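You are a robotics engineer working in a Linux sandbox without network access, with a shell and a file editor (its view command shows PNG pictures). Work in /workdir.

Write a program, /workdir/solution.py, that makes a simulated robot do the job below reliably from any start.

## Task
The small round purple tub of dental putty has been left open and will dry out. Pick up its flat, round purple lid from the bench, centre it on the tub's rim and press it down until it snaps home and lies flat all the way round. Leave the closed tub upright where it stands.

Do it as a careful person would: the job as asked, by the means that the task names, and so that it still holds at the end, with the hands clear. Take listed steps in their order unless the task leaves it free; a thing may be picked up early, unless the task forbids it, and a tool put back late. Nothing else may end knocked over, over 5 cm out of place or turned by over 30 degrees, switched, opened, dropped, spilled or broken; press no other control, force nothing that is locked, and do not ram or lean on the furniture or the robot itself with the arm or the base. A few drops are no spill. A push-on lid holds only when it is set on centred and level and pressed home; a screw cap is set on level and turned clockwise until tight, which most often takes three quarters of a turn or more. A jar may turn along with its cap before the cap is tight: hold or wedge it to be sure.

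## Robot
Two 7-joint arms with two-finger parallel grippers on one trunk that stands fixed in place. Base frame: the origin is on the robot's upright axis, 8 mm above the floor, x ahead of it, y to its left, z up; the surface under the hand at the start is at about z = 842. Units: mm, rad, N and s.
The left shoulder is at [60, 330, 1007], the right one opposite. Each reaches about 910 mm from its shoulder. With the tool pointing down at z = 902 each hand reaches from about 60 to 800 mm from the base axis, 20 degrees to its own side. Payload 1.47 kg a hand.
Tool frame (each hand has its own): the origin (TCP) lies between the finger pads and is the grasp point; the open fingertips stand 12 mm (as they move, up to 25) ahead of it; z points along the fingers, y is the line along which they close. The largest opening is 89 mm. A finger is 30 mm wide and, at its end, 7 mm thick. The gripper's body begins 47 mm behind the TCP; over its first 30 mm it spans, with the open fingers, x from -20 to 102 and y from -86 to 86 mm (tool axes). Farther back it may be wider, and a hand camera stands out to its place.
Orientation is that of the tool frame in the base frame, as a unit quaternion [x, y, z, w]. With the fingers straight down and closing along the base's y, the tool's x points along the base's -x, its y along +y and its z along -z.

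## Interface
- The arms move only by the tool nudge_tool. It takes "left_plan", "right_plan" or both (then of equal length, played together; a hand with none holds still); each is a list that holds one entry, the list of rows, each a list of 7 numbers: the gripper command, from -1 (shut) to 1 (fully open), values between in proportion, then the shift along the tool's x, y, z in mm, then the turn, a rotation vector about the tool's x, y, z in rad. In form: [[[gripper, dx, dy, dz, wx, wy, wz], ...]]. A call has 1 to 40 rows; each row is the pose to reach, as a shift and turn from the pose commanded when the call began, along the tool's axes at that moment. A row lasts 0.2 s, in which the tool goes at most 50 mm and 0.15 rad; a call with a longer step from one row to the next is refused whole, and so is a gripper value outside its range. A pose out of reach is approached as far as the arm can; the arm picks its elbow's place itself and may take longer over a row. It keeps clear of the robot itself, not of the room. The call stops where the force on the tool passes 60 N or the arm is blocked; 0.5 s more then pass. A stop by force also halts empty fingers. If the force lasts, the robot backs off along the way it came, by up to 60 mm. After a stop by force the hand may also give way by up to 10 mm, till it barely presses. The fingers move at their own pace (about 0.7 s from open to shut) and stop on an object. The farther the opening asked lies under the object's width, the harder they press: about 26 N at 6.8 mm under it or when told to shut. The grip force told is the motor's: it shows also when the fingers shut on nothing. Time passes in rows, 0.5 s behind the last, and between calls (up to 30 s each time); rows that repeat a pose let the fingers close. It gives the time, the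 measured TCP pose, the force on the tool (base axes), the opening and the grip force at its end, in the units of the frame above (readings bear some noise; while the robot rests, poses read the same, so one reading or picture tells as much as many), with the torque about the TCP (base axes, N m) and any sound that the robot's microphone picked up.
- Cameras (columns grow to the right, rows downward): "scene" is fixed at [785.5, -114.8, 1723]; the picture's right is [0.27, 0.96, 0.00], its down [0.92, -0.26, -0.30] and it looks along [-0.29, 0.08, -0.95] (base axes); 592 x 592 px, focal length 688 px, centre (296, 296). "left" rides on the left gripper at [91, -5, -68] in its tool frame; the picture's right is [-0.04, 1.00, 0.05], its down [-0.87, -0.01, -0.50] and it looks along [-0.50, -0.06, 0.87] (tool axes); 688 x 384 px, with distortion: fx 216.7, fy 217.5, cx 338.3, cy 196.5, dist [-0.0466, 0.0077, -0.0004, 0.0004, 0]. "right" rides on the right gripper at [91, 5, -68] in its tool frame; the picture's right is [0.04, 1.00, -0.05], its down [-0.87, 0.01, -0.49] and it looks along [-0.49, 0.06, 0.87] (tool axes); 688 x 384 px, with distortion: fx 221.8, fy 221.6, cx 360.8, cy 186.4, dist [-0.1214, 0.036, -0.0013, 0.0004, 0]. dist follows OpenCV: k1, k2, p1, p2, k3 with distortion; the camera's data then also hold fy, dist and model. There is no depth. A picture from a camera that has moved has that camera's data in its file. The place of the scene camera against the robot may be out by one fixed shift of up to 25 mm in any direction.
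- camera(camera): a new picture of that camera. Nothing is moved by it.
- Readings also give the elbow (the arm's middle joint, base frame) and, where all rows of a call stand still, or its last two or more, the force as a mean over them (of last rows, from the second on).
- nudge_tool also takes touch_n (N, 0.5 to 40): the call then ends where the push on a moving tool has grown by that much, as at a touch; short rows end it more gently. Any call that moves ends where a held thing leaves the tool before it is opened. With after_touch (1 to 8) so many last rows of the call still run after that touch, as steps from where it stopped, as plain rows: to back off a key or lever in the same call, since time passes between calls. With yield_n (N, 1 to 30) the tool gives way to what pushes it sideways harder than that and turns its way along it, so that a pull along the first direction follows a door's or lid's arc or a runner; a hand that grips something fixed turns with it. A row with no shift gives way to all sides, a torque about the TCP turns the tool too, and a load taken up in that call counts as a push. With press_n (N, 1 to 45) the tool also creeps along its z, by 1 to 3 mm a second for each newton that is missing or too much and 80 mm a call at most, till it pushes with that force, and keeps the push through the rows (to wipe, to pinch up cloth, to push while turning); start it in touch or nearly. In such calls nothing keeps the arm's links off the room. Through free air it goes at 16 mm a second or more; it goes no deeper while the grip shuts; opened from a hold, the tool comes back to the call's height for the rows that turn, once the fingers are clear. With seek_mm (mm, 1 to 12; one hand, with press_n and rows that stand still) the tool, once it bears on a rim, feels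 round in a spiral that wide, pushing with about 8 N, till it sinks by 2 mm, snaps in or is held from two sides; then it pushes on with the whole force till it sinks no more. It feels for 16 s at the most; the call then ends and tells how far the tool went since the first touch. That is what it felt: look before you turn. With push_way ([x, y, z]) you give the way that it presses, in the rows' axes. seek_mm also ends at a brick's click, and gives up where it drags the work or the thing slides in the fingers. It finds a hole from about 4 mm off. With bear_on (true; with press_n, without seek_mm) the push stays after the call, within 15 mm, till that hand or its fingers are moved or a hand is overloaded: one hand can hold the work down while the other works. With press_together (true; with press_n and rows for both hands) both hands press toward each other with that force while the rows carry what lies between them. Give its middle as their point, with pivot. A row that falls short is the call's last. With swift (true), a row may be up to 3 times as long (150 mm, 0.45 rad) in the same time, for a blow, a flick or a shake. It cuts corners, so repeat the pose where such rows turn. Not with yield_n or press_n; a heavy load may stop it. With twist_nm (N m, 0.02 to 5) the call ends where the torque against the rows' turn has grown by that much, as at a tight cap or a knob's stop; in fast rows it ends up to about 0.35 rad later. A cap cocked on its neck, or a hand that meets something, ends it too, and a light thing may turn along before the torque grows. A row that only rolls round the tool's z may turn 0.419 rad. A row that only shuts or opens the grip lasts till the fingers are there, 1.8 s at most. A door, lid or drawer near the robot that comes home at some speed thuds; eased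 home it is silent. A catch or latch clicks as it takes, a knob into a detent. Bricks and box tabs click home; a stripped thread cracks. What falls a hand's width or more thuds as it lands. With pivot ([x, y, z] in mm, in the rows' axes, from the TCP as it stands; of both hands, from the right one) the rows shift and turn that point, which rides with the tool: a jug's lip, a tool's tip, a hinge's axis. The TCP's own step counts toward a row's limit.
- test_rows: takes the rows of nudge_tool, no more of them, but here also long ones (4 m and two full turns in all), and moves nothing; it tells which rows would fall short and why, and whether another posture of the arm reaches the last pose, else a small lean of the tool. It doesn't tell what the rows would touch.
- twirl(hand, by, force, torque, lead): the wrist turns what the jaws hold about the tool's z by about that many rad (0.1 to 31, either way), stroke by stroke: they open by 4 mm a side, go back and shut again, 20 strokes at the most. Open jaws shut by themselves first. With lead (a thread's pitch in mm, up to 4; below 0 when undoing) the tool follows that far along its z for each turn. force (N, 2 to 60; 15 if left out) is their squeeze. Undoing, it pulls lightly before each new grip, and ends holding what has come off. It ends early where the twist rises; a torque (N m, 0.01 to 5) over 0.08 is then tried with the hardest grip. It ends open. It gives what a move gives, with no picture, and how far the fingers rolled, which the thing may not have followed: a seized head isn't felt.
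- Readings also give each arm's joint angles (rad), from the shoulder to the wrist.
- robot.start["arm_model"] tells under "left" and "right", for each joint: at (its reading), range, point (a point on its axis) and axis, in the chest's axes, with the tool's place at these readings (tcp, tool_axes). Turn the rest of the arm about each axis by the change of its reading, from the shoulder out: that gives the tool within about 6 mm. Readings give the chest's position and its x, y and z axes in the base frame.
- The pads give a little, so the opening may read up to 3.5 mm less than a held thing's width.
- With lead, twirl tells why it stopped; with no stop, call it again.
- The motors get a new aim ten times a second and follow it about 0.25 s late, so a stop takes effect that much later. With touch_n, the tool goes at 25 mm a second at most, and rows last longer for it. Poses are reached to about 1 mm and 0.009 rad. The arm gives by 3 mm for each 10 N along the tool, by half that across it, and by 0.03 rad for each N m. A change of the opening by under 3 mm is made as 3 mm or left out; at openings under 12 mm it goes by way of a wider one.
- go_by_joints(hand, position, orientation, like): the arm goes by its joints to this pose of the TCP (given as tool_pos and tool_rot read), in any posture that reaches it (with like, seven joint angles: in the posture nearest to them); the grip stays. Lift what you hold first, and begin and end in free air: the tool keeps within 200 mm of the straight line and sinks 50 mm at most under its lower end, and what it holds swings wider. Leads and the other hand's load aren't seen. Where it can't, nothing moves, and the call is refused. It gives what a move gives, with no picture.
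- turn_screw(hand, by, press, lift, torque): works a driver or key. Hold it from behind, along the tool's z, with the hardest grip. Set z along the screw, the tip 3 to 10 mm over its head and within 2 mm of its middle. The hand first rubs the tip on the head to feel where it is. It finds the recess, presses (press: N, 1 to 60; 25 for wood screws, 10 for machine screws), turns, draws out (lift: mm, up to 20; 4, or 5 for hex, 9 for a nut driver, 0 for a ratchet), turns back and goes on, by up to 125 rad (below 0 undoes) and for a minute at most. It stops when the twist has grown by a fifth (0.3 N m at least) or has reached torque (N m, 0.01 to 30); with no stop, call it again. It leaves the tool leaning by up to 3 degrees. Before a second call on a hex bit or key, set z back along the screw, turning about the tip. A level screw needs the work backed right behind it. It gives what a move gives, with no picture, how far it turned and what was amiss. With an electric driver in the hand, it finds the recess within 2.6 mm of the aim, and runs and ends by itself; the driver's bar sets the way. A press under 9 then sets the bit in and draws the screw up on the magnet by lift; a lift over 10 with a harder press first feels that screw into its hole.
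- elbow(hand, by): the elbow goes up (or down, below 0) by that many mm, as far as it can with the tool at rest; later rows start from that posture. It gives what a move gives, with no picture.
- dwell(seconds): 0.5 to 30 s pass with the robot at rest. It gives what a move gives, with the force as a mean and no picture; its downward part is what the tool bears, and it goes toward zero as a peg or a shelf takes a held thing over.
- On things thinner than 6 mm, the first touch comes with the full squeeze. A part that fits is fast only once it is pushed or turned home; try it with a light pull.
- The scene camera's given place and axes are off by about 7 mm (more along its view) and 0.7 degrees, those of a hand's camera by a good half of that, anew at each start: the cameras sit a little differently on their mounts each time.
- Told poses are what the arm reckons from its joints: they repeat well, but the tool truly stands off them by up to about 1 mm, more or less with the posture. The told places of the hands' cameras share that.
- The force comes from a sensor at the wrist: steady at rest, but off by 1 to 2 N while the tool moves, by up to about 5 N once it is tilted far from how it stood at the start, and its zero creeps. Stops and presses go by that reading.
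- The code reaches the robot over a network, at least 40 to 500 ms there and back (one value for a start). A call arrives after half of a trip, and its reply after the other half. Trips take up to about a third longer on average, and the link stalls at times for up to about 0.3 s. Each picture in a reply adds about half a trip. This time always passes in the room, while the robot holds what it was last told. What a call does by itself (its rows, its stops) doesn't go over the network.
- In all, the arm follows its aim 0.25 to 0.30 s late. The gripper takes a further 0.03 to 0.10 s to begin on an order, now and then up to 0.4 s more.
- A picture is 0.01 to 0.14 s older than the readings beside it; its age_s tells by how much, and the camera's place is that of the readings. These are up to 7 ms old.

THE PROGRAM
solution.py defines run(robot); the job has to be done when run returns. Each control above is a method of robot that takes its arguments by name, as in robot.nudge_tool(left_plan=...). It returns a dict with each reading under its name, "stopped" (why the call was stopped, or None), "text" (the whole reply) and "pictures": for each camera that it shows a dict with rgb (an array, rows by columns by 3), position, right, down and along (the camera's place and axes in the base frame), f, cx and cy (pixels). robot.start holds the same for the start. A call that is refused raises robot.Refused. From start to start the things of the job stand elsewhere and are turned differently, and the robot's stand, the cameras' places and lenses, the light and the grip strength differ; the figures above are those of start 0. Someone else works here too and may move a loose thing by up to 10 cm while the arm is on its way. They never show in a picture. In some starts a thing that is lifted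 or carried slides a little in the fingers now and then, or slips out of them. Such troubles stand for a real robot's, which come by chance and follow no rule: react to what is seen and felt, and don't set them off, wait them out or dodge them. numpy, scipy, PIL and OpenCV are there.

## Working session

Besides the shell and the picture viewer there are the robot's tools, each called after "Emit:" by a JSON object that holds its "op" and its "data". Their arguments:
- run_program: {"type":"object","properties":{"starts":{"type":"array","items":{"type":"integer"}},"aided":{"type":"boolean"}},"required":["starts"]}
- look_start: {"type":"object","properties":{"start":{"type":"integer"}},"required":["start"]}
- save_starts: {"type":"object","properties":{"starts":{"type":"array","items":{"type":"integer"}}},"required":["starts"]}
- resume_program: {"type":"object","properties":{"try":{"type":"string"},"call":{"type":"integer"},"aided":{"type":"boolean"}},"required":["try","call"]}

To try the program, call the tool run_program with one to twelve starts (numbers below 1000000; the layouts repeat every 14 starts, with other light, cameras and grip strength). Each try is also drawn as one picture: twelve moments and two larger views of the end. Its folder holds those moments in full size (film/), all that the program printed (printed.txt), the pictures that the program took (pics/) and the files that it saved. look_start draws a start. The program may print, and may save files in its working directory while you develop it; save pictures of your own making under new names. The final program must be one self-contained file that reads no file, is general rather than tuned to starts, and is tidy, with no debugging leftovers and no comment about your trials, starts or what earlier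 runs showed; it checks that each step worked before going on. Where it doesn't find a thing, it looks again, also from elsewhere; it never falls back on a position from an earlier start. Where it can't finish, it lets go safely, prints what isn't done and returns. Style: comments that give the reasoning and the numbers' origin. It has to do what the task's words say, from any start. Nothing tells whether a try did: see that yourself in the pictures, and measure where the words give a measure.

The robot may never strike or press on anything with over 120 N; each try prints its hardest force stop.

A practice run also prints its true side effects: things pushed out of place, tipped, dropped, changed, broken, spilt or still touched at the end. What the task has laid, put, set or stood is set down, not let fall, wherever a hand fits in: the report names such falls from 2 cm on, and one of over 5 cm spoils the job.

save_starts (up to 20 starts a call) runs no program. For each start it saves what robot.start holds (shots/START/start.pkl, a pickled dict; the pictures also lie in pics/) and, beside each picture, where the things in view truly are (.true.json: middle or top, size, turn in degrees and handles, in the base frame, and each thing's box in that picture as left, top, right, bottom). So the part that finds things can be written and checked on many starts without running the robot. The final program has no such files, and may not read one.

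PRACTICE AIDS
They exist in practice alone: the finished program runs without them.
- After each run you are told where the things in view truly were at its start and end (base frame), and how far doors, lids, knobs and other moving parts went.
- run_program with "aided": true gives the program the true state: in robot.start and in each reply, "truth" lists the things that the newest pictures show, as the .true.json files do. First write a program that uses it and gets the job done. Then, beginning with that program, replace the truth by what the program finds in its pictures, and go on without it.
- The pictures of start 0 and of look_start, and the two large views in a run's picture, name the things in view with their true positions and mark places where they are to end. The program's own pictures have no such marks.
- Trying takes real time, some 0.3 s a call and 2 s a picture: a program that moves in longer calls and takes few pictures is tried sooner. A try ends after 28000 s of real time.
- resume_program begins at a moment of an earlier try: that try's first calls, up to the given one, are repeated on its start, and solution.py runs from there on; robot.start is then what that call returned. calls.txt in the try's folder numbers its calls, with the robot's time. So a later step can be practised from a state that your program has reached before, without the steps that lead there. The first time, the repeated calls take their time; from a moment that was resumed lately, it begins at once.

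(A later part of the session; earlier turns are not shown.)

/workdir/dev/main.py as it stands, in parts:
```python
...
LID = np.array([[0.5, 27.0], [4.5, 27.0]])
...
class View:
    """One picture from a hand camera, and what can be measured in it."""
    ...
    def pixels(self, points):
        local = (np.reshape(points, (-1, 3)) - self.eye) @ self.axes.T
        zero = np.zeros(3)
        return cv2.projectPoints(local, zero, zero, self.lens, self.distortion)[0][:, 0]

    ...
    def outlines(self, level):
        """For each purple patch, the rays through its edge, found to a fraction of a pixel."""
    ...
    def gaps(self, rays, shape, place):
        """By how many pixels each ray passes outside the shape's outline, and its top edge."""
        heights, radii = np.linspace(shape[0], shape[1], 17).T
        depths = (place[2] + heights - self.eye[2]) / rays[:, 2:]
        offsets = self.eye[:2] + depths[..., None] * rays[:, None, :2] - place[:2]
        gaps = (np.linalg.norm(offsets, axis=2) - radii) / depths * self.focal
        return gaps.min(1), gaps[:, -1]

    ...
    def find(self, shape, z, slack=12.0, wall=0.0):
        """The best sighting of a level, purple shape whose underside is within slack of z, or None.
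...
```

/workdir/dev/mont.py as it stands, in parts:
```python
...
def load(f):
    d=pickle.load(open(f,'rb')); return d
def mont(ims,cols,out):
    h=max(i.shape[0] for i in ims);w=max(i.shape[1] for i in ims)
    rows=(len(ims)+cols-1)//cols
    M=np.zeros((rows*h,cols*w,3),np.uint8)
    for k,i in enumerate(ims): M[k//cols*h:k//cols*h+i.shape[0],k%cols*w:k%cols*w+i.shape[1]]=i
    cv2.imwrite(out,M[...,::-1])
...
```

```bash
cd /workdir && wc dev/main.py && cat dev/main.py | sed -n 1,420p
```

```text
  794  4769 39342 dev/main.py
"""Close the purple putty tub: pick up its lid, centre it on the rim and press it home.

Lid and tub lie beyond the reach of a hand that points straight down, so the hand leans forward
with its camera on top. The camera then looks almost straight down on the fingertips, and the
lowest corners of the two pads pinch the lid. Lid and tub are measured with that one camera in one
attitude, so its errors cancel when the one is set on the other.

Units: mm, rad, N. Places are in the base frame; a thing's place is the middle of its underside.
"""
from typing import NamedTuple

import cv2
import numpy as np
from scipy import ndimage
from scipy.optimize import least_squares
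from scipy.spatial import cKDTree
from scipy.spatial.transform import Rotation

UP = np.array([0.0, 0.0, 1.0])

# Nominal shapes, as (height, radius) of the lower and the upper edge of the outline; the lid is
# 54 x 6 with rounded edges, the tub 52 x 32 and tapered. Their true scale is found by parallax.
LID = np.array([[0.5, 27.0], [4.5, 27.0]])
TUB = np.array([[0.0, 21.5], [32.0, 26.0]])
LID_THICKNESS = 6.0
# Their log(blue / green) lies 0.25 to 0.9 over the bench's. These thresholds suit, in turn, plain
# light, lilac surroundings and a face that is washed out by glare.
PURPLE_LEVELS = (0.14, 0.28, 0.08)
BENCH_Z = 842.0       # from the robot's description; only a first guess, good to 2 cm

OPEN = 66.0           # leaves 6 mm on either side of the lid
PINCH = 44.0          # 6.8 mm or more under the lid's width gives the full grip
CLEARANCE = 10.0      # the lid travels this far over the rim, so a slip is a fall of under 5 cm
TOUCH = 3.0           # just over the 1 to 2 N that the force sensor is off in motion
CENTRED = 1.0         # poses are reached to about 1 mm, so less cannot be asked
SEATED = 2.0          # the lid finds its seat from up to about 2.5 mm off
ATTEMPTS = 12

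# From here, midway between the arms and short of everything on the bench, a hand camera sees the
# whole work area, and its own fingers against the bare front strip of the bench.
LOOKOUT = np.array([480.0, 20.0, 1035.0])
LOOKOUT_TILT = np.radians(58)

# Arm geometry, from robot.start["arm_model"].
FLANGE = 247.0        # from the TCP back to the axis of joint 6
WRIST_OFFSET = 76.0   # from the tool's axis sideways to that joint
MAX_STRETCH = 638.0   # from the shoulder to that joint; the straight arm measures 649
# The arm's give under a load on the leaning fingertips, from force and pose readings: they swing
# about a point this far above them at the shoulder, by 1 mm/N when they are this far from it.
SWING_HEIGHT = 175.0
SOFT_REACH = 760.0


class Setback(Exception):
    """A step did not work; the job can go on after a fresh look."""


class DeadEnd(Exception):
    """The job cannot be finished."""


class Sighting(NamedTuple):
    place: np.ndarray
    eye: np.ndarray
    support: float    # share of the way round on which the outline agrees with the shape
    wall: float       # share of those points that lie on the wall rather than on the top edge


def unit(vectors):
    return vectors / (np.linalg.norm(vectors, axis=-1, keepdims=True) + 1e-9)


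def ahead(heading):
    return np.array([np.cos(heading), np.sin(heading), 0.0])


def at_height(point, z):
    return np.array([point[0], point[1], z])


def apart(a, b):
    """Distance as seen from above."""
    return float(np.hypot(a[0] - b[0], a[1] - b[1]))


def bearing(start, end):
    return float(np.arctan2(end[1] - start[1], end[0] - start[0]))


def tool_axes(heading, tilt):
    """Fingers leaning by tilt from straight down toward heading, with the camera on top."""
    z = np.sin(tilt) * ahead(heading) - np.cos(tilt) * UP
    x = np.cos(tilt) * ahead(heading) + np.sin(tilt) * UP
    return np.column_stack([x, np.cross(z, x), z])


def finger_corner(opening):
    """The point between the pads' lowest corners, in tool axes.

    The 30 mm wide fingers swing on 55 mm links: their tips stand 12 mm ahead of the TCP when wide
    open and up to 25 mm when nearly shut.
    """
    return np.array([-15.0, 0.0, np.sqrt(55.0 ** 2 - (opening / 2 - 9.0) ** 2) - 30.0])


GRIP_POINT = finger_corner(2 * LID[1, 1])
PRESS_POINT = finger_corner(0.0)


def by_parallax(first, second):
    """The place and the true scale of a thing seen twice, or None if it has moved in between.

    One picture cannot tell a larger thing from a nearer one; the camera's known step can.
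    """
    step = second.eye - first.eye
    seen_step = (first.place - first.eye) - (second.place - second.eye)
    scale = np.clip(step @ seen_step / (seen_step @ seen_step + 1e-9), 0.92, 1.08)
    if np.linalg.norm(step - scale * seen_step) > 4.0:
        return None
    scale -= np.clip(scale - 1.0, -0.01, 0.01)    # so short a step is itself only good to 1 %
    return second.eye + scale * (second.place - second.eye), scale


class View:
    """One picture from a hand camera, and what can be measured in it."""

    def __init__(self, picture, shift):
        self.rgb = np.asarray(picture["rgb"], np.float32)
        self.eye = np.asarray(picture["position"], float) + shift
        self.axes = np.array([picture[name] for name in ("right", "down", "along")], float)
        self.focal = picture["f"]
        # The told centre counts from the picture's corner, array indices from a pixel's middle.
        self.lens = np.array([[self.focal, 0.0, picture["cx"] - 0.5],
                              [0.0, picture.get("fy", self.focal), picture["cy"] - 0.5],
                              [0.0, 0.0, 1.0]])
        self.distortion = np.asarray(picture.get("dist", np.zeros(5)), float)
        # Log ratios of red and of blue to green ignore brightness. The grey bench fills most of
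        # the picture's brighter part, so taking off the median there removes the colour cast.
        self.log = np.log(cv2.GaussianBlur(self.rgb, (0, 0), 1.0) + 8.0)
        ratios = self.log[..., ::2] - self.log[..., 1:2]
        bright = self.log[..., 1] >= np.percentile(self.log[..., 1], 40)
        self.red, self.blue = np.moveaxis(ratios - np.median(ratios[bright], axis=0), 2, 0)

    def pixels(self, points):
        local = (np.reshape(points, (-1, 3)) - self.eye) @ self.axes.T
        zero = np.zeros(3)
        return cv2.projectPoints(local, zero, zero, self.lens, self.distortion)[0][:, 0]

    def rays(self, pixels):
        flat = cv2.undistortPointsIter(np.asarray(pixels, float).reshape(-1, 1, 2), self.lens,
                                       self.distortion, None, None,
                                       (cv2.TERM_CRITERIA_COUNT, 30, 0))[:, 0]
        return np.column_stack([flat, np.ones(len(flat))]) @ self.axes

    def on_plane(self, rays, z):
        return self.eye[:2] + rays[:, :2] * (z - self.eye[2]) / rays[:, 2:]

    def colours_across(self, pixels, normals, steps):
        at = pixels[:, None] + steps[:, None] * normals[:, None]
        return np.stack([ndimage.map_coordinates(channel, [at[..., 1], at[..., 0]], order=1,
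                                                 mode="nearest")
                         for channel in np.moveaxis(self.rgb, 2, 0)], axis=-1)

    def purple(self, level):
        """Where blue exceeds green by level, and red by a good part of that (not blue, not pink)."""
        mask = (self.blue > level) & (self.red > 0.3 * self.blue) & (self.red < self.blue)
        return ndimage.binary_opening(ndimage.binary_fill_holes(mask), iterations=2)

    def outlines(self, level):
        """For each purple patch, the rays through its edge, found to a fraction of a pixel."""
        steps = np.arange(-6.0, 4.0, 0.1)
        size = np.array(self.rgb.shape[1::-1])
        for contour in cv2.findContours(self.purple(level).astype(np.uint8), cv2.RETR_EXTERNAL,
                                        cv2.CHAIN_APPROX_NONE)[0]:
            if cv2.contourArea(contour) < 100:    # the lid covers 250 px and more from the lookout
                continue
            line = ndimage.gaussian_filter1d(contour[:, 0].astype(float), 2.5, axis=0, mode="wrap")
            outward = unit(np.roll(line, -2, 0) - np.roll(line, 2, 0))[:, ::-1] * [-1, 1]
            # The edge lies where the colour passes fastest from the inner to the outer one.
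            colours = self.colours_across(line, outward, steps)
            change = colours[:, -15:].mean(1) - colours[:, :15].mean(1)
            slope = ndimage.gaussian_filter(np.einsum("nsc,nc->ns", colours, change), (1, 6),
                                            order=(0, 1), mode=("wrap", "nearest"))
            edge = line + steps[slope.argmax(1), None] * outward
            rays = self.rays(edge)
            usable = np.all((edge > 6) & (edge < size - 7), axis=1) & (rays[:, 2] < -0.2)
            if usable.sum() >= 30:
                yield rays[usable]

    def gaps(self, rays, shape, place):
        """By how many pixels each ray passes outside the shape's outline, and its top edge."""
        heights, radii = np.linspace(shape[0], shape[1], 17).T
        depths = (place[2] + heights - self.eye[2]) / rays[:, 2:]
        offsets = self.eye[:2] + depths[..., None] * rays[:, None, :2] - place[:2]
        gaps = (np.linalg.norm(offsets, axis=2) - radii) / depths * self.focal
        return gaps.min(1), gaps[:, -1]

    def misfit(self, rays, shape, place):
        """Where the wall lies in shadow the top edge is the sharper one, so either may be seen."""
        outline, top = self.gaps(rays, shape, place)
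        return np.where(abs(outline) < abs(top), outline, top)

    def guesses(self, rays, shape, z):
        """Places at which the shape's top edge would run through a stretch of the outline.

        Stretches of a third of the way round still work where lid and tub overlap in the picture.
        """
        height, radius = shape[1]
        points = self.on_plane(rays, z + height)
        spacing = np.median(np.linalg.norm(np.diff(points, axis=0), axis=1))
        count = int(np.clip(2 * np.pi * radius / 3 / spacing, 12, len(points)))
        for first in range(0, len(points), count // 4):
            arc = np.roll(points, -first, 0)[:count]
            centre = np.linalg.lstsq(np.column_stack([2 * arc, np.ones(count)]),
                                     (arc ** 2).sum(1), rcond=None)[0][:2]
            farther = radius / np.linalg.norm(arc - centre, axis=1).mean()
            if 0.85 < farther < 1.15:
                yield self.eye + farther * (at_height(centre, z + height) - self.eye) - height * UP

    def fit(self, rays, shape, place):
        for noise in (1.0, 0.3):    # px; the second pass all but ignores what is not this thing
            place = least_squares(lambda p: self.misfit(rays, shape, p), place, loss="cauchy",
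                                  f_scale=noise).x
        rays = rays[abs(self.misfit(rays, shape, place)) < 0.8]
        around = self.on_plane(rays, place[2] + shape[1, 0]) - place[:2]
        sectors = np.unique(np.arctan2(around[:, 1], around[:, 0]) // (2 * np.pi / 24))
        on_wall = self.gaps(rays, shape, place)[1] > 1.5
        return Sighting(place, self.eye, len(sectors) / 24, on_wall.sum() / max(len(rays), 1))

    def find(self, shape, z, slack=12.0, wall=0.0):
        """The best sighting of a level, purple shape whose underside is within slack of z, or None.

        Taken for each other, lid and tub would seem over 20 mm too high or too low; the usual
        slack is about half of that.
        """
        found = []
        for level in PURPLE_LEVELS:
            for rays in self.outlines(level):
                guesses = sorted(self.guesses(rays, shape, z),
                                 key=lambda p: -np.sum(abs(self.misfit(rays, shape, p)) < 1.0))
                for guess in [p for p in guesses if abs(p[2] - z) < slack + 5.0][:3]:
                    seen = self.fit(rays, shape, guess)
                    if abs(seen.place[2] - z) < slack and seen.support >= 0.6 and seen.wall >= wall:
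                        found.append(seen)
            if any(seen.support > 0.9 for seen in found):
                break
        return max(found, key=lambda seen: seen.support, default=None)

    def purple_beside(self, shape, place):
        """Rays through the edge of whatever else is purple close by; None if there is next to none."""
        rays = np.vstack([np.empty((0, 3)), *self.outlines(PURPLE_LEVELS[0])])
        near = np.linalg.norm(self.on_plane(rays, place[2]) - place[:2], axis=1) < 80
        rays = rays[near & (self.gaps(rays, shape, place)[0] > 2.0)]
        return rays if len(rays) >= 50 else None

    def find_leaning(self, lid_shape, tub_shape, tub):
        """(place, slope) of a lid that leans against the tub's rim, or None."""
        rays = self.purple_beside(tub_shape, tub)
        if rays is None:
            return None

        def misfit(pose):
            # In axes that slope with the lid, it is a level shape like any other.
            axes = tool_axes(*pose[3:]) * [1, -1, -1]
            return self.gaps(rays @ axes, lid_shape, self.eye + (pose[:3] - self.eye) @ axes)[0]

        def propped(heading, slope):
            foot = tub - (tub_shape[1, 1] + tub_shape[1, 0] / np.tan(slope)) * ahead(heading)
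            return np.array([*foot + lid_shape[1, 1] * tool_axes(heading, slope)[:, 0], heading, slope])

        # Under 36 degrees a 54 mm lid no longer reaches from the bench to the 32 mm high rim.
        guess = min((propped(heading, slope) for heading in np.radians(np.arange(-90, 91, 6))
                     for slope in np.radians(np.arange(36, 88, 4))),
                    key=lambda pose: np.median(abs(misfit(pose))))
        leeway = np.array([2.0, 2.0, 1.0, 0.05, 0.05])
        pose = least_squares(lambda p: np.append(misfit(p), (p - guess) / leeway), guess,
                             loss="soft_l1", x_scale=leeway).x
        fits = np.median(abs(misfit(pose))) < 0.8 and np.linalg.norm(pose[:3] - guess[:3]) < 12
        return (pose[:3], pose[4]) if fits and pose[4] > np.radians(33) else None


class Clutter:
    """Everything but bare bench, lid and tub, as points on the bench's plane.

    A tall thing is thereby drawn out away from the camera, which errs on the safe side.
    """

    def __init__(self, view, bench_z, hand_outline):
        light = view.log.mean(2)
        # Things have sharp edges or are half as bright as the bench; glare and shadows are soft.
        mask = (ndimage.morphological_gradient(light, 3) > 0.17) | (light < np.median(light) - 0.7)
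        blind = ndimage.binary_opening(view.rgb.mean(2) < 8, iterations=3)    # outside the lens
        mask &= ~ndimage.binary_dilation(view.purple(0.2) | blind, iterations=10)
        mask = ndimage.binary_closing(mask, iterations=4).astype(np.uint8)    # joins thin frames
        own_hand = view.on_plane(hand_outline - view.eye, bench_z).astype(np.float32)
        nowhere = np.full((1, 2), 1e4)
        every, large = [nowhere], [nowhere]
        for contour in cv2.findContours(mask, cv2.RETR_LIST, cv2.CHAIN_APPROX_NONE)[0]:
            rays = view.rays(contour)
            points = view.on_plane(rays[rays[:, 2] < -0.2], bench_z)
            points = [p for p in points.tolist()
                      if p[0] > view.eye[0] and cv2.pointPolygonTest(own_hand, tuple(p), False) < 0]
            if len(points) >= 12:
                every.append(points)
                if np.ptp(points, axis=0).max() > 70:    # what is smaller passes under the hand
                    large.append(points)
        self.every, self.large = cKDTree(np.vstack(every)), cKDTree(np.vstack(large))

    def room(self, points, large_only=False):
        tree = self.large if large_only else self.every
        return tree.query(np.reshape(points, (-1, 3))[:, :2])[0].min()


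class Hand:
    """One arm with its gripper and camera."""

    def __init__(self, robot, side):
        self.robot, self.side = robot, side
        self.sign = 1 if side == "left" else -1
        self.reply = robot.start
        self.asked_opening = OPEN
        self.heading, self.tilt = np.pi, 0.0
        self.camera_shift = None
        self.heard_snap = False
        self.shoulder = (np.array(robot.start["arm_model"][side]["point"][1])
                         @ robot.start["chest axes"] + robot.start["chest position"])

    def reading(self, name):
        return np.array(self.reply[f"{self.side}_{name}"], float)

    @property
    def axes(self):
        return Rotation.from_quat(self.reading("tool_rot")).as_matrix()

    def place(self, point=GRIP_POINT):
        return self.reading("tool_pos") + np.asarray(point) @ self.axes.T

    @property
    def holds_lid(self):
        """Empty fingers reach the opening asked; the lid keeps them about 10 mm from it."""
        return self.asked_opening == PINCH and PINCH + 3 < self.reading("opening") < OPEN - 6

    def play(self, rows, **stops):
        grip = self.asked_opening / 44.5 - 1.0
        plan = [[[grip, *map(float, row)] for row in rows]]
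        self.reply = self.robot.nudge_tool(**{f"{self.side}_plan": plan}, **stops)
        self.heard_snap |= "snap" in str(self.reply.get("heard"))

    def set_fingers(self, opening):
        self.asked_opening = opening
        self.play(np.zeros((4, 6)))

    def move(self, target, heading=None, tilt=None, point=GRIP_POINT):
        """Take that point of the tool to target through free air, easing in and out."""
        self.heading = self.heading if heading is None else heading
        self.tilt = self.tilt if tilt is None else tilt
        axes = tool_axes(self.heading, self.tilt)
        shift = self.axes.T @ (target - axes @ point - self.reading("tool_pos"))
        turn = Rotation.from_matrix(self.axes.T @ axes).as_rotvec()
        # Easing makes the longest row 1.6 times the mean, which stays under 50 mm and 0.15 rad.
        pace = 12.0 if self.holds_lid else 25.0
        count = int(min(40, 2 + max(np.linalg.norm(shift) / pace, np.linalg.norm(turn) / 0.08)))
        shares = (1 - np.cos(np.linspace(0, np.pi, count + 1)[1:])) / 2
        self.play(np.outer(shares, [*shift, *turn]))
        if self.asked_opening == PINCH and not self.holds_lid:
            raise Setback("the lid has slipped out of the fingers")
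        if self.reply["stopped"] or np.linalg.norm(self.place(point) - target) > 8.0:
            raise Setback(f"the {self.side} hand fell short: {self.reply['stopped'] or 'no reach'}")

    def lower(self, target, point=GRIP_POINT):
        """Line up over target, then sink toward it at 7 mm/s. Tells whether something was met."""
        start = self.place(point)
        count = int(np.clip((start[2] - target[2]) / 1.4, 2, 40))
        path = np.linspace(at_height(target, start[2]), target, count) - start
        self.play(np.column_stack([path @ self.axes, np.zeros((count, 3))]), touch_n=TOUCH)
        return self.reply["stopped"] is not None

    def park(self):
        """Wait beside the trunk, out of the other arm's way, with the camera facing ahead."""
        spot = np.array([300.0, 400.0 * self.sign, 1100.0])
        facing_back = self.heading == np.pi
        self.move(spot, np.pi if facing_back else 0.0, 0.0, point=np.zeros(3))
        if facing_back:
            # Half a turn, the way that takes the last joint toward the middle of its range.
            roll = np.pi * self.sign * np.sign(self.reading("joint angles")[6])
            self.play(np.outer(np.linspace(0, 1, 10)[1:], [0, 0, 0, 0, 0, roll]))
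            self.heading = 0.0

    def look(self):
        shift = np.zeros(3) if self.camera_shift is None else self.axes @ self.camera_shift
        return View(self.robot.camera(camera=self.side)["pictures"][self.side], shift)

    def calibrate(self):
        """Find by how much the camera sits off its told place, from where it sees the fingers."""
        view = self.look()
        opening = self.reading("opening")
        inner, tip = opening / 2 + 0.5, finger_corner(opening)[2] - 0.4
        # The edges of a 30 x 7 mm fingertip that stand out against the bench, short of its corners.
        edges = np.array([[(-15, inner, tip - 25), (-15, inner, tip - 3)],
                          [(-12, inner, tip), (12, inner, tip)],
                          [(15, inner + 3, tip), (15, inner + 6, tip)],
                          [(15, inner + 7, tip - 2), (15, inner + 7, tip - 10)]])
        edges = np.concatenate([edges, edges[:, ::-1] * [1, -1, 1]])
        points = np.concatenate([np.linspace(a, b, 10) for a, b in edges])
        along = np.repeat(unit(edges[:, 1] - edges[:, 0]), 10, axis=0)

        def misfit(shift, seen, outward):
            return ((view.pixels(self.place(points - shift)) - seen) * outward).sum(1)

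        shift = np.zeros(3)
        for search in (22, 12, 6, 3):    # px; at the fingers a mm is about 2 px
            expected = view.pixels(self.place(points - shift))
            outward = unit(view.pixels(self.place(points + along - shift)) - expected)
            outward = outward[:, ::-1] * [1, -1]
            steps = np.arange(-search, search, 0.1)
            light = view.colours_across(expected, outward, steps).mean(2)
            slope = ndimage.gaussian_filter1d(light, 7, axis=1, order=1, mode="nearest")
            seen = expected + steps[slope.argmax(1), None] * outward
            fit = least_squares(misfit, shift, args=(seen, outward), loss="soft_l1", f_scale=0.3)
            shift = fit.x
```

```bash
cd /workdir && cat dev/main.py | sed -n 421,900p
```

```text
        if np.mean(abs(fit.fun) < 1.0) < 0.75:
            raise Setback("the fingers do not stand out in the hand camera's picture")
        self.camera_shift = shift

    def outline(self):
        """A polygon that covers the open fingers and their links, as the camera sees them."""
        half = np.array([(18, OPEN / 2 + 12, 24), (18, 70, -25), (18, 105, -60)])
        return self.place(np.vstack([half, half[::-1] * [1, -1, 1]]))

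    def push(self, force):
        """From a touch, press down until the wrist feels that force; the stop then eases off.

        Under load the fingertips yield up and outward, so a push aimed straight down would shove
        the tub across the bench. Aimed against the way they yield, it bears straight down.
        """
        outward = at_height(self.place(PRESS_POINT) - self.shoulder, 0.0)
        reach = np.linalg.norm(outward)
        yields = (reach / SOFT_REACH) ** 2 * (UP + SWING_HEIGHT / reach * unit(outward))
        per_newton = [*(-yields @ self.axes), 0.0, 0.0, 0.0]
        felt = min(force, 38.0)    # touch_n ends at 40 N; the rest is put on beforehand
        if force > felt:
            self.play(np.outer(np.linspace(0, force - felt, 5)[1:], per_newton))
        # The rows go well beyond the aim, so that the force ends the call and not the estimate.
        self.play(np.outer(np.linspace(0, 1.6 * felt, 30)[1:], per_newton), touch_n=felt)


class Job:
    """The steps of the task, and what is known of the bench."""

    def __init__(self, robot):
        self.hands = [Hand(robot, "left"), Hand(robot, "right")]
        self.hand = self.hands[0]
        self.lid_shape, self.tub_shape = LID, TUB
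        self.lid = self.tub = self.clutter = None
        self.bench_z = BENCH_Z
        self.pressed = False

    @property
    def rim_z(self):
        return self.bench_z + self.tub_shape[1, 0]

    @property
    def carry_z(self):
        return self.rim_z + CLEARANCE

    @property
    def lid_is_on_tub(self):
        return self.lid[2] > (self.bench_z + self.rim_z) / 2

    def find_lid(self, view):
        """The lid lying on the bench or on the tub. The bare rim would seem 9 mm too low for it."""
        return view.find(self.lid_shape, self.bench_z) or view.find(self.lid_shape, self.rim_z + 2, 6.0)

    def find_tub(self, view):
        if self.tub is None:    # until the bench's height is known, only a wall tells tub from lid
            return view.find(self.tub_shape, self.bench_z, 35.0, wall=0.15)
        return view.find(self.tub_shape, self.bench_z)

    def search(self, name, find, overview):
        """A thing's place; if the overview does not show it, look to the sides and from nearer."""
        seen = find(overview)
        for step, heading in (([-30, 0, 0], 0.5), ([-30, 0, 0], -0.5), ([130, 40, -60], 0.0),
                              ([250, 60, -70], 0.0), ([250, -80, -70], -0.5)):
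            if not seen:
                self.hand.move(LOOKOUT + step, heading)
                seen = find(self.hand.look())
        if not seen:
            raise DeadEnd(f"the {name} is nowhere to be seen")
        return seen.place

    def survey(self):
        """Find the tub, the obstacles and the lid from the lookout."""
        hand, first_time = self.hand, self.tub is None
        hand.move(LOOKOUT, 0.0, LOOKOUT_TILT)
        if hand.camera_shift is None:
            hand.calibrate()
        overview, hand_outline = hand.look(), hand.outline()
        self.tub = self.search("tub", self.find_tub, overview)
        if first_time:
            self.bench_z = self.tub[2]
        self.clutter = Clutter(overview, self.bench_z, hand_outline)
        self.lid = self.search("lid", self.find_lid, overview)

    def best_heading(self, hand, target, tilt):
        """(cost, heading) for working at target; the cost is infinite if it is out of reach.

        The line from the lookout was seen to be free, so that heading is preferred. One unit of
        cost is 30 degrees off it, 30 mm nearer to a straight arm or 15 mm too little room.
        """
        seen_free = bearing(LOOKOUT - [60, 0, 0], target)
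        options = [(np.inf, seen_free)]
        for swing in np.radians(np.arange(-70, 71, 5)):
            heading = seen_free + swing
            axes = tool_axes(heading, tilt)
            flange = target - axes @ (GRIP_POINT + [0, 0, FLANGE])
            inward = axes[:, :2] @ axes[:, :2].T @ (hand.shoulder - flange)
            wrist = flange + WRIST_OFFSET * unit(inward)
            stretch = np.linalg.norm(wrist - hand.shoulder)
            if stretch > MAX_STRETCH or abs(heading) > np.radians(75):
                continue
            # The gripper is 86 mm wide to a side; the forearm gets more, for posts that lean.
            body = np.linspace(target - 50 * ahead(heading), flange, 5)
            forearm = np.linspace(wrist, (wrist + hand.shoulder) / 2, 8)
            lacking = [95 - self.clutter.room(body, large_only=True),
                       115 - self.clutter.room(forearm, large_only=True)]
            if target[2] < self.rim_z - 10:    # down among the small things, and beside the tub
                fingers = [target + along * ahead(heading) + side * (OPEN / 2 + 4) * axes[:, 1]
                           for along in (-35, -15, 0, 15) for side in (-1, 1)]
                lacking += [3 * (12 - self.clutter.room(fingers)),
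                            6 * (TUB[1, 1] + 12 - min(apart(p, self.tub) for p in fingers))]
            options.append(((swing / np.radians(30)) ** 2 + (max(0, stretch - 590) / 30) ** 2
                            + np.sum((np.maximum(lacking, 0) / 15) ** 2), heading))
        return min(options)

    def plan(self, hands):
        """The hand, tilt and heading with which to pick up the lid.

        The lid stays level only if the tilt is kept up to the tub. More tilt reaches farther but
        brings the gripper's body nearer to the bench. A hand that reaches the lid alone comes
        last: it can only fetch the lid for the other one.
        """
        options = []
        for hand in hands:
            for degrees, dislike in ((40, 0.3), (45, 0.0), (50, 0.7), (55, 4.0)):
                tilt = np.radians(degrees)
                at_lid, heading = self.best_heading(hand, self.lid, tilt)
                at_tub, _ = self.best_heading(hand, at_height(self.tub, self.rim_z), tilt)
                change = 0.0 if hand is self.hand else 3.0
                options.append((dislike + change + at_lid + min(at_tub, 30.0), hand, tilt, heading))
        cost, hand, tilt, heading = min(options, key=lambda option: option[0])
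        if cost == np.inf:
            raise DeadEnd("the lid is out of reach")
        return hand, tilt, heading

    def choose_hand(self):
        hand, tilt, heading = self.plan([self.hand] if self.lid_is_on_tub else self.hands)
        if hand is not self.hand:
            self.hand.move(LOOKOUT, 0.0, LOOKOUT_TILT)
            self.hand.park()
            self.hand = hand
            self.survey()
            _, tilt, heading = self.plan([hand])
        return tilt, heading

    def approach_lid(self, tilt, heading):
        """Come in over the lid in two stages, and measure it from both."""
        sightings = []
        for back, above in ((50.0, 95.0), (0.0, 42.0)):    # both clear a tub that stands beside it
            self.hand.move(self.lid - back * ahead(heading) + above * UP, heading, tilt)
            seen = self.hand.look().find(self.lid_shape, self.lid[2])
            if not seen or apart(seen.place, self.lid) > 20:
                raise Setback("the lid is no longer where it was")
            sightings.append(seen)
            self.lid = seen.place
        measured = by_parallax(*sightings)
        if not measured:
            raise Setback("the lid has moved")
        self.lid, scale = measured
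        self.lid_shape = self.lid_shape * scale

    def pick_up(self):
        """Pinch the lid across its middle, with the pads' corners level with its underside."""
        hand, on_tub = self.hand, self.lid_is_on_tub
        for _ in range(3):
            hand.move(self.lid + 14 * UP)
            touched = hand.lower(self.lid if on_tub else self.lid - 10 * UP)
            seen = hand.look().find(self.lid_shape, self.lid[2])
            if not seen or apart(seen.place, self.lid) > 20:
                raise Setback("the lid is no longer where it was")
            self.lid = seen.place
            too_high = hand.place(finger_corner(OPEN))[2] - self.lid[2]
            # A corner covers 6 mm of the lid's edge less what it is off along the heading.
            if (touched or on_tub) and abs(too_high) < 5.0 and apart(hand.place(), self.lid) < 1.8:
                break
        else:
            raise Setback("the fingers do not get down beside the lid")
        if not on_tub:
            # Touch tells the bench's height better than sight: make the camera agree with it.
            sight = seen.eye - hand.place()
            hand.camera_shift = hand.camera_shift + hand.axes.T @ sight * too_high / sight[2]
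            self.bench_z = self.lid[2] + too_high
        hand.set_fingers(PINCH)
        if not hand.holds_lid:
            raise Setback("the fingers missed the lid")
        # A lid that lies against the tub is drawn away as it rises, lest it catch on the wall.
        away = 0.0 if on_tub else max(0.0, 72.0 - apart(self.lid, self.tub))
        hand.move(at_height(hand.place() + away * unit(self.lid - self.tub), self.carry_z))

    def held_lid(self, over_tub):
        """Where the lid in the fingers is now; it may have slid. Over the tub it must hide it."""
        view = self.hand.look()
        seen = view.find(self.lid_shape, self.hand.place()[2], 8.0)
        if not seen or not self.hand.holds_lid or apart(seen.place, self.hand.place()) > 12:
            raise Setback("the lid does not sit level in the fingers")
        if over_tub and view.purple_beside(self.lid_shape, seen.place) is not None:
            raise Setback("the tub is no longer under the lid")
        return seen.place

    def sight_tub(self, short, heading):
        """Look at the tub over the held lid, from that far short of it."""
        self.hand.move(at_height(self.tub, self.carry_z) - short * ahead(heading), heading)
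        seen = self.hand.look().find(self.tub_shape, self.bench_z, 9.0)
        return seen if seen and apart(seen.place, self.hand.place()) > 12 else None

    def tub_came_along(self):
        """A light pull after a press of unknown outcome: a lid that is home lifts the tub with it.

        The tub is then not to be seen when the lid is drawn aside, and is set back in its place.
        """
        if self.sight_tub(42, self.hand.heading):
            return False
        self.hand.move(at_height(self.lid, self.carry_z))
        return self.hand.lower(at_height(self.lid, self.rim_z - 9))

    def approach_tub(self):
        """Carry the lid up to the tub, and measure the tub just before the lid would hide it."""
        for _ in range(4):
            cost, heading = self.best_heading(self.hand, at_height(self.tub, self.rim_z),
                                              self.hand.tilt)
            if cost == np.inf:
                raise Setback("the tub is out of reach with this grip")
            # Between them these three stops show all places within 10 cm of the expected one.
            first = (self.sight_tub(105, heading) or self.sight_tub(170, heading)
                     or self.sight_tub(20, heading))
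            if not first:
                raise Setback("the tub is no longer where it was")
            moved = apart(first.place, self.tub) > 20
            self.tub = first.place
            second = None if moved else self.sight_tub(60, heading)
            measured = second and by_parallax(first, second)
            if measured:
                self.tub, scale = measured
                self.tub_shape = self.tub_shape * scale
                return
        raise Setback("the tub could not be measured")

    def set_on(self):
        """Set the lid down centred on the rim, and let go of it."""
        hand = self.hand
        hand.move(hand.place() + at_height(self.tub, self.carry_z) - self.held_lid(over_tub=False))
        for tries_left in (3, 2, 1, 0):
            off = self.held_lid(over_tub=True) - self.tub
            if not hand.lower(at_height(hand.place() - off, self.rim_z - 9)):
                raise Setback("the lid did not meet the rim")
            if apart(self.held_lid(over_tub=True), self.tub) < CENTRED or not tries_left:
                break
            hand.move(hand.place() + 6 * UP)
        hand.set_fingers(OPEN)
        hand.move(at_height(hand.place(), self.rim_z + 22))
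        seen = hand.look().find(self.lid_shape, self.rim_z + 2, 6.0)
        if not seen or apart(seen.place, self.tub) > SEATED:
            raise Setback("the lid does not lie centred on the rim")
        self.lid = seen.place

    def press_home(self):
        """Press on the lid's middle with the shut fingertips until it is heard to snap."""
        hand = self.hand
        hand.set_fingers(0.0)
        self.pressed = True
        for force in (30.0, 45.0, 52.0):    # push fits take up to about 42 N; the arm stops at 60
            top = self.lid + LID_THICKNESS * UP
            hand.move(top + 8 * UP, point=PRESS_POINT)
            if not hand.lower(top - 10 * UP, PRESS_POINT):
                raise Setback("the fingertips did not meet the lid")
            hand.push(force)
            hand.move(top + 25 * UP - 45 * ahead(hand.heading), point=PRESS_POINT)
            seen = hand.look().find(self.lid_shape, self.rim_z + 2, 6.0)
            if not seen:
                raise Setback("the lid does not lie flat on the tub")
            self.lid = seen.place
            if hand.heard_snap:
                return
        raise Setback("the lid did not snap")

    def put_aside(self, tilt):
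        """Lay the held lid on a free spot that both hands reach at any tilt."""
        hand = self.hand
        spots = [np.array([x, y, self.carry_z]) for x in (640, 600) for y in (20, -30, 70)]
        spot = max(spots, key=lambda p: min(self.clutter.room(p), apart(p, self.tub) - 30, 110))
        hand.move(at_height(hand.place(), self.carry_z))
        hand.move(spot, self.best_heading(hand, spot, tilt)[1], tilt)
        hand.lower(at_height(spot, self.bench_z - 10))
        hand.set_fingers(OPEN)

    def lay_flat(self, place, slope):
        """Take a leaning lid across its level diameter, turn it level and lay it down."""
        hand, heading, tilt = self.hand, bearing(place, self.tub), np.radians(55)
        hand.move(place + 35 * UP, heading, tilt)
        hand.lower(place - 7 * UP)    # so that the pads reach well past its middle
        hand.set_fingers(PINCH)
        if not hand.holds_lid:
            raise Setback("the fingers missed the leaning lid")
        hand.move(hand.place() - 70 * ahead(heading) + 8 * UP)
        self.put_aside(max(tilt - slope, np.radians(5)))

    def let_go(self):
        """End up with open, empty fingers above lid and tub, without dropping anything."""
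        hand = self.hand
        if hand.holds_lid:
            try:
                self.put_aside(hand.tilt)
            except Setback:
                if hand.holds_lid:
                    hand.lower(at_height(hand.place(), self.bench_z - 10))
        if hand.asked_opening == PINCH:
            hand.set_fingers(OPEN)
        hand.move(at_height(hand.place(), max(hand.place()[2], self.rim_z + 45)))
        hand.set_fingers(OPEN)

    def look_beside_tub(self):
        """The lid after a slip at the rim. If it leans against the tub, it is laid flat first."""
        hand = self.hand
        hand.move(self.tub - 110 * ahead(hand.heading) + 80 * UP)
        view = hand.look()
        tub = self.find_tub(view)
        self.tub = tub.place if tub else self.tub
        leaning = view.find_leaning(self.lid_shape, self.tub_shape, self.tub)
        if leaning:
            self.lay_flat(*leaning)
            self.let_go()
            view = hand.look()
        return self.find_lid(view)

    def start_over(self):
        """After a setback: free the hand and look for the lid, first right under it."""
        self.let_go()
        seen = None
        if self.lid is not None:
            seen = self.find_lid(self.hand.look())
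            if not seen and apart(self.hand.place(), self.tub) < 80:
                seen = self.look_beside_tub()
        if seen:
            self.lid = seen.place
        else:
            self.survey()

    def close_tub(self):
        for hand in reversed(self.hands):
            hand.park()
        for attempt in range(ATTEMPTS):
            try:
                if attempt:
                    self.start_over()
                else:
                    self.survey()
                self.approach_lid(*self.choose_hand())
                self.pick_up()
                if self.pressed and self.lid_is_on_tub and self.tub_came_along():
                    self.hand.set_fingers(OPEN)
                    return
                self.approach_tub()
                self.set_on()
                self.press_home()
                return
            except Setback as setback:
                print(f"Setback: {setback}.")
        raise DeadEnd(f"it did not work in {ATTEMPTS} attempts")

    def withdraw(self):
        self.let_go()
        self.hand.move(LOOKOUT, 0.0, LOOKOUT_TILT)


def run(robot):
    job = Job(robot)
    try:
        job.close_tub()
        print("The lid has snapped home and lies flat on the tub.")
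    except (DeadEnd, Setback, robot.Refused) as reason:
        print(f"Not done: the lid is not pressed home on the tub, because {reason}.")
    try:
        job.withdraw()
    except (Setback, robot.Refused) as reason:
        print(f"Not done: the hand is not drawn back, because {reason}.")
```

```bash
cd /workdir && cat dev/main.py | sed -n 901,1400p; cat dev/dbg.py dev/t6.py dev/t5.py dev/x3.py dev/x4.py dev/ed.py dev/vw.py
```

```text
np.set_printoptions(precision=1,suppress=True,linewidth=250)
def _log(*a):
    with open('log.txt','a') as f: print(*a,file=f)
_play=Hand.play
def play(s,rows,**k):
    import sys
    _play(s,rows,**k); n=s.reply
    ex=[l for l in n['text'].split('\n') if not l.startswith(('left_','right_','chest','clock','right joints','left joints','stops so'))]
    _log(f"{n['clock']:6.1f}",s.side[0],sys._getframe(2).f_code.co_name,sys._getframe(1).f_code.co_name,s.place(PRESS_POINT if s.asked_opening==0 else GRIP_POINT),np.degrees([s.heading,s.tilt]),'F',s.reading('wrist_force'),'op',s.reading('opening'),'q',n[s.side+'_joint angles'],str(ex)[:230] if ex else '')
Hand.play=play
_find=View.find
def find(s,shape,z,*a,**k):
    r=_find(s,shape,z,*a,**k)
    _log('      find','lid' if shape[1,0]<10 else 'tub',round(z,1),r and (r.place,round(r.support,2),round(float(r.wall),2)),'r',round(shape[1,1],2))
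    return r
View.find=find
_look=Hand.look; _n=[0]
def look(s):
    import pickle
    v=_look(s); _n[0]+=1; _log('      look',_n[0])
    pickle.dump(dict(pic=dict(rgb=v.rgb.astype(np.uint8),position=v.eye,right=v.axes[0],down=v.axes[1],along=v.axes[2],f=v.focal,fy=v.lens[1,1],cx=v.lens[0,2]+.5,cy=v.lens[1,2]+.5,dist=v.distortion),side=s.side,reply={k:x for k,x in s.reply.items() if k!='pictures'},shift=s.camera_shift),open(f'v{_n[0]:02d}.pkl','wb'))
    return v
Hand.look=look
import sys,glob,re; sys.path.insert(0,'dev')
from main import *; from mont import *
n=bad=0
for run in sorted(glob.glob('runs/01[1-9]*')+glob.glob('runs/0[2-9]*')):
    try: L=open(run+'/log.txt').read().split('\n')
    except: continue
    for a,b in zip(L,L[1:]):
        if re.search('set_on (move|lower)',a) and 'look ' in b:
            d=load(f'{run}/v{int(b.split()[1]):02d}.pkl'); v=View(d['pic'],0); r=d['reply']; z=r[d['side']+'_tool_pos'][2]-33
            l=v.find(LID,z,22); n+=1
            rays=np.vstack([np.empty((0,3)),*v.outlines(.14)]); k=((np.linalg.norm(v.on_plane(rays,l.place[2])-l.place[:2],axis=1)<80)&(v.gaps(rays,LID,l.place)[0]>2)).sum()
            if k>3: print(run,b.strip(),k,l.support)
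print(n)
import sys,glob; sys.path.insert(0,'dev')
from main import *; from mont import *
np.set_printoptions(precision=1,suppress=True,linewidth=200)
for run,tub,fs in (('015_start12',[832,80,856],range(10,20)),('015_start20',[722,177,854],range(8,10)),('014_start20',[722,177,854],range(8,13)),('014_start6',[722,177,854],range(12,16)),('014_start18',[658,74,852],range(8,12)),('015_start29',[645,144,858],range(8,12))):
    for k in fs:
        d=load(f'runs/{run}/v{k:02d}.pkl'); v=View(d['pic'],0); t=v.find(TUB,tub[2]); l=v.find(LID,tub[2]) or v.find(LID,tub[2]+34,6)
        a=v.find_leaning(LID,TUB,t.place if t else np.array(tub,float))
        print(run,k,(v.eye-tub).round(),'tub',t and (t.place-tub,round(t.support,2)),'lid',l and (l.place-tub,round(l.support,2)),'lean',a and (a[0]-tub,np.degrees(a[1:])))
_set_on=Job.set_on; _left=[1]
def set_on(s):
    if _left[0]:
        _left[0]-=1
        k=int(abs(s.hands[0].robot.start['left_tool_pos'][0])*10)%4
        d=(27,30,33,28.5)[k]; print('drop at',d)
        s.hand.move(at_height(s.tub,s.carry_z)-d*ahead(s.hand.heading)); s.hand.set_fingers(OPEN); raise Setback('test drop')
    _set_on(s)
Job.set_on=set_on
_ch=Job.choose_hand; _at=Job.approach_tub; _once={'l','t'}
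def _k(s): return int(abs(s.hands[0].robot.start['left_tool_pos'][0])*10)%4
def ch(s):
    if 'l' in _once:
        _once.remove('l'); s.lid=s.lid+[(-95,0,0),(0,95,0),(70,70,0),(-60,-40,0)][_k(s)]
    return _ch(s)
def at(s):
    if 't' in _once:
        _once.remove('t'); s.tub=s.tub+[(95,20,0),(-90,-30,0),(0,-95,0),(110,60,0)][_k(s)]
    return _at(s)
Job.choose_hand=ch; Job.approach_tub=at
s=open('/workdir/dev/main.py').read()
def rep(a,b):
    global s
    assert s.count(a)==1,(s.count(a),a)
    s=s.replace(a,b); open('/workdir/dev/main.py','w').write(s)
import sys; sys.path.insert(0,'dev')
from mont import *
mont([load(f)['pic']['rgb'] for f in sys.argv[1:]],2,'dev/m0.png')
```

```bash
cd /workdir && cat dev/mont.py && cat > dev/t7.py <<'E'
import sys; sys.path.insert(0,'dev')
from main import *; from mont import *
ims=[]
for f in sys.argv[1:]:
    d=load(f); v=View(d['pic'],0); r=d['reply']; z=r[d['side']+'_tool_pos'][2]-33
    l=v.find(LID,z,22)
    rays=np.vstack([np.empty((0,3)),*v.outlines(.14)]); g=v.gaps(rays,LID,l.place)[0]
    px=v.pixels(v.eye+rays*100); c=v.pixels(l.place)[0].astype(int)
    S=3; im=cv2.resize(d['pic']['rgb'],None,fx=S,fy=S,interpolation=cv2.INTER_CUBIC)
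    for p,gg in zip(px,g): cv2.circle(im,tuple(((p+.5)*S).astype(int).tolist()),1,(255,0,0) if gg>2 else (0,255,0),-1)
    ims.append(np.ascontiguousarray(cv2.getRectSubPix(im,(720,600),(float(c[0]*S),float(c[1]*S)))))
mont(ims,2,'dev/m0.png')
E
python dev/t6.py | head -30; python dev/t7.py runs/011_start103/v08.pkl runs/013_start110/v10.pkl
```

```text
import sys,pickle,numpy as np,cv2
def load(f):
    d=pickle.load(open(f,'rb')); return d
def mont(ims,cols,out):
    h=max(i.shape[0] for i in ims);w=max(i.shape[1] for i in ims)
    rows=(len(ims)+cols-1)//cols
    M=np.zeros((rows*h,cols*w,3),np.uint8)
    for k,i in enumerate(ims): M[k//cols*h:k//cols*h+i.shape[0],k%cols*w:k%cols*w+i.shape[1]]=i
    cv2.imwrite(out,M[...,::-1])
if __name__=='__main__':
    ims=[]
    for f in sys.argv[3:]:
        d=load(f)
        for p in d['pictures'].values(): ims.append(np.asarray(p['rgb']))
    mont(ims,int(sys.argv[2]),sys.argv[1])
runs/011_start100 look 18 16 0.9583333333333334
runs/011_start100 look 19 7 0.9166666666666666
runs/011_start101 look 10 36 1.0
runs/011_start101 look 11 29 1.0
runs/011_start103 look 8 192 0.9166666666666666
runs/011_start103 look 9 171 0.9166666666666666
runs/013_start106 look 8 60 0.9583333333333334
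runs/013_start106 look 9 64 0.9166666666666666
runs/013_start107 look 10 95 0.9583333333333334
runs/013_start107 look 11 81 1.0
runs/013_start110 look 10 176 0.9166666666666666
runs/013_start110 look 11 174 0.9166666666666666
runs/013_start111 look 16 138 0.9166666666666666
runs/013_start111 look 17 135 0.9166666666666666
runs/013_start98 look 9 98 1.0
runs/013_start98 look 10 87 1.0
runs/013_start99 look 8 27 0.9583333333333334
runs/013_start99 look 9 41 0.9583333333333334
runs/014_start18 look 14 32 1.0
runs/014_start18 look 15 12 1.0
runs/014_start4 look 18 68 1.0
runs/014_start4 look 19 57 1.0
runs/014_start6 look 27 83 0.8333333333333334
runs/014_start6 look 28 93 0.8333333333333334
runs/015_start20 look 16 126 0.9166666666666666
runs/015_start20 look 17 106 0.9583333333333334
runs/015_start29 look 14 40 1.0
runs/015_start29 look 15 26 1.0
runs/016_start13 look 14 75 1.0
runs/016_start13 look 22 160 1.0
```

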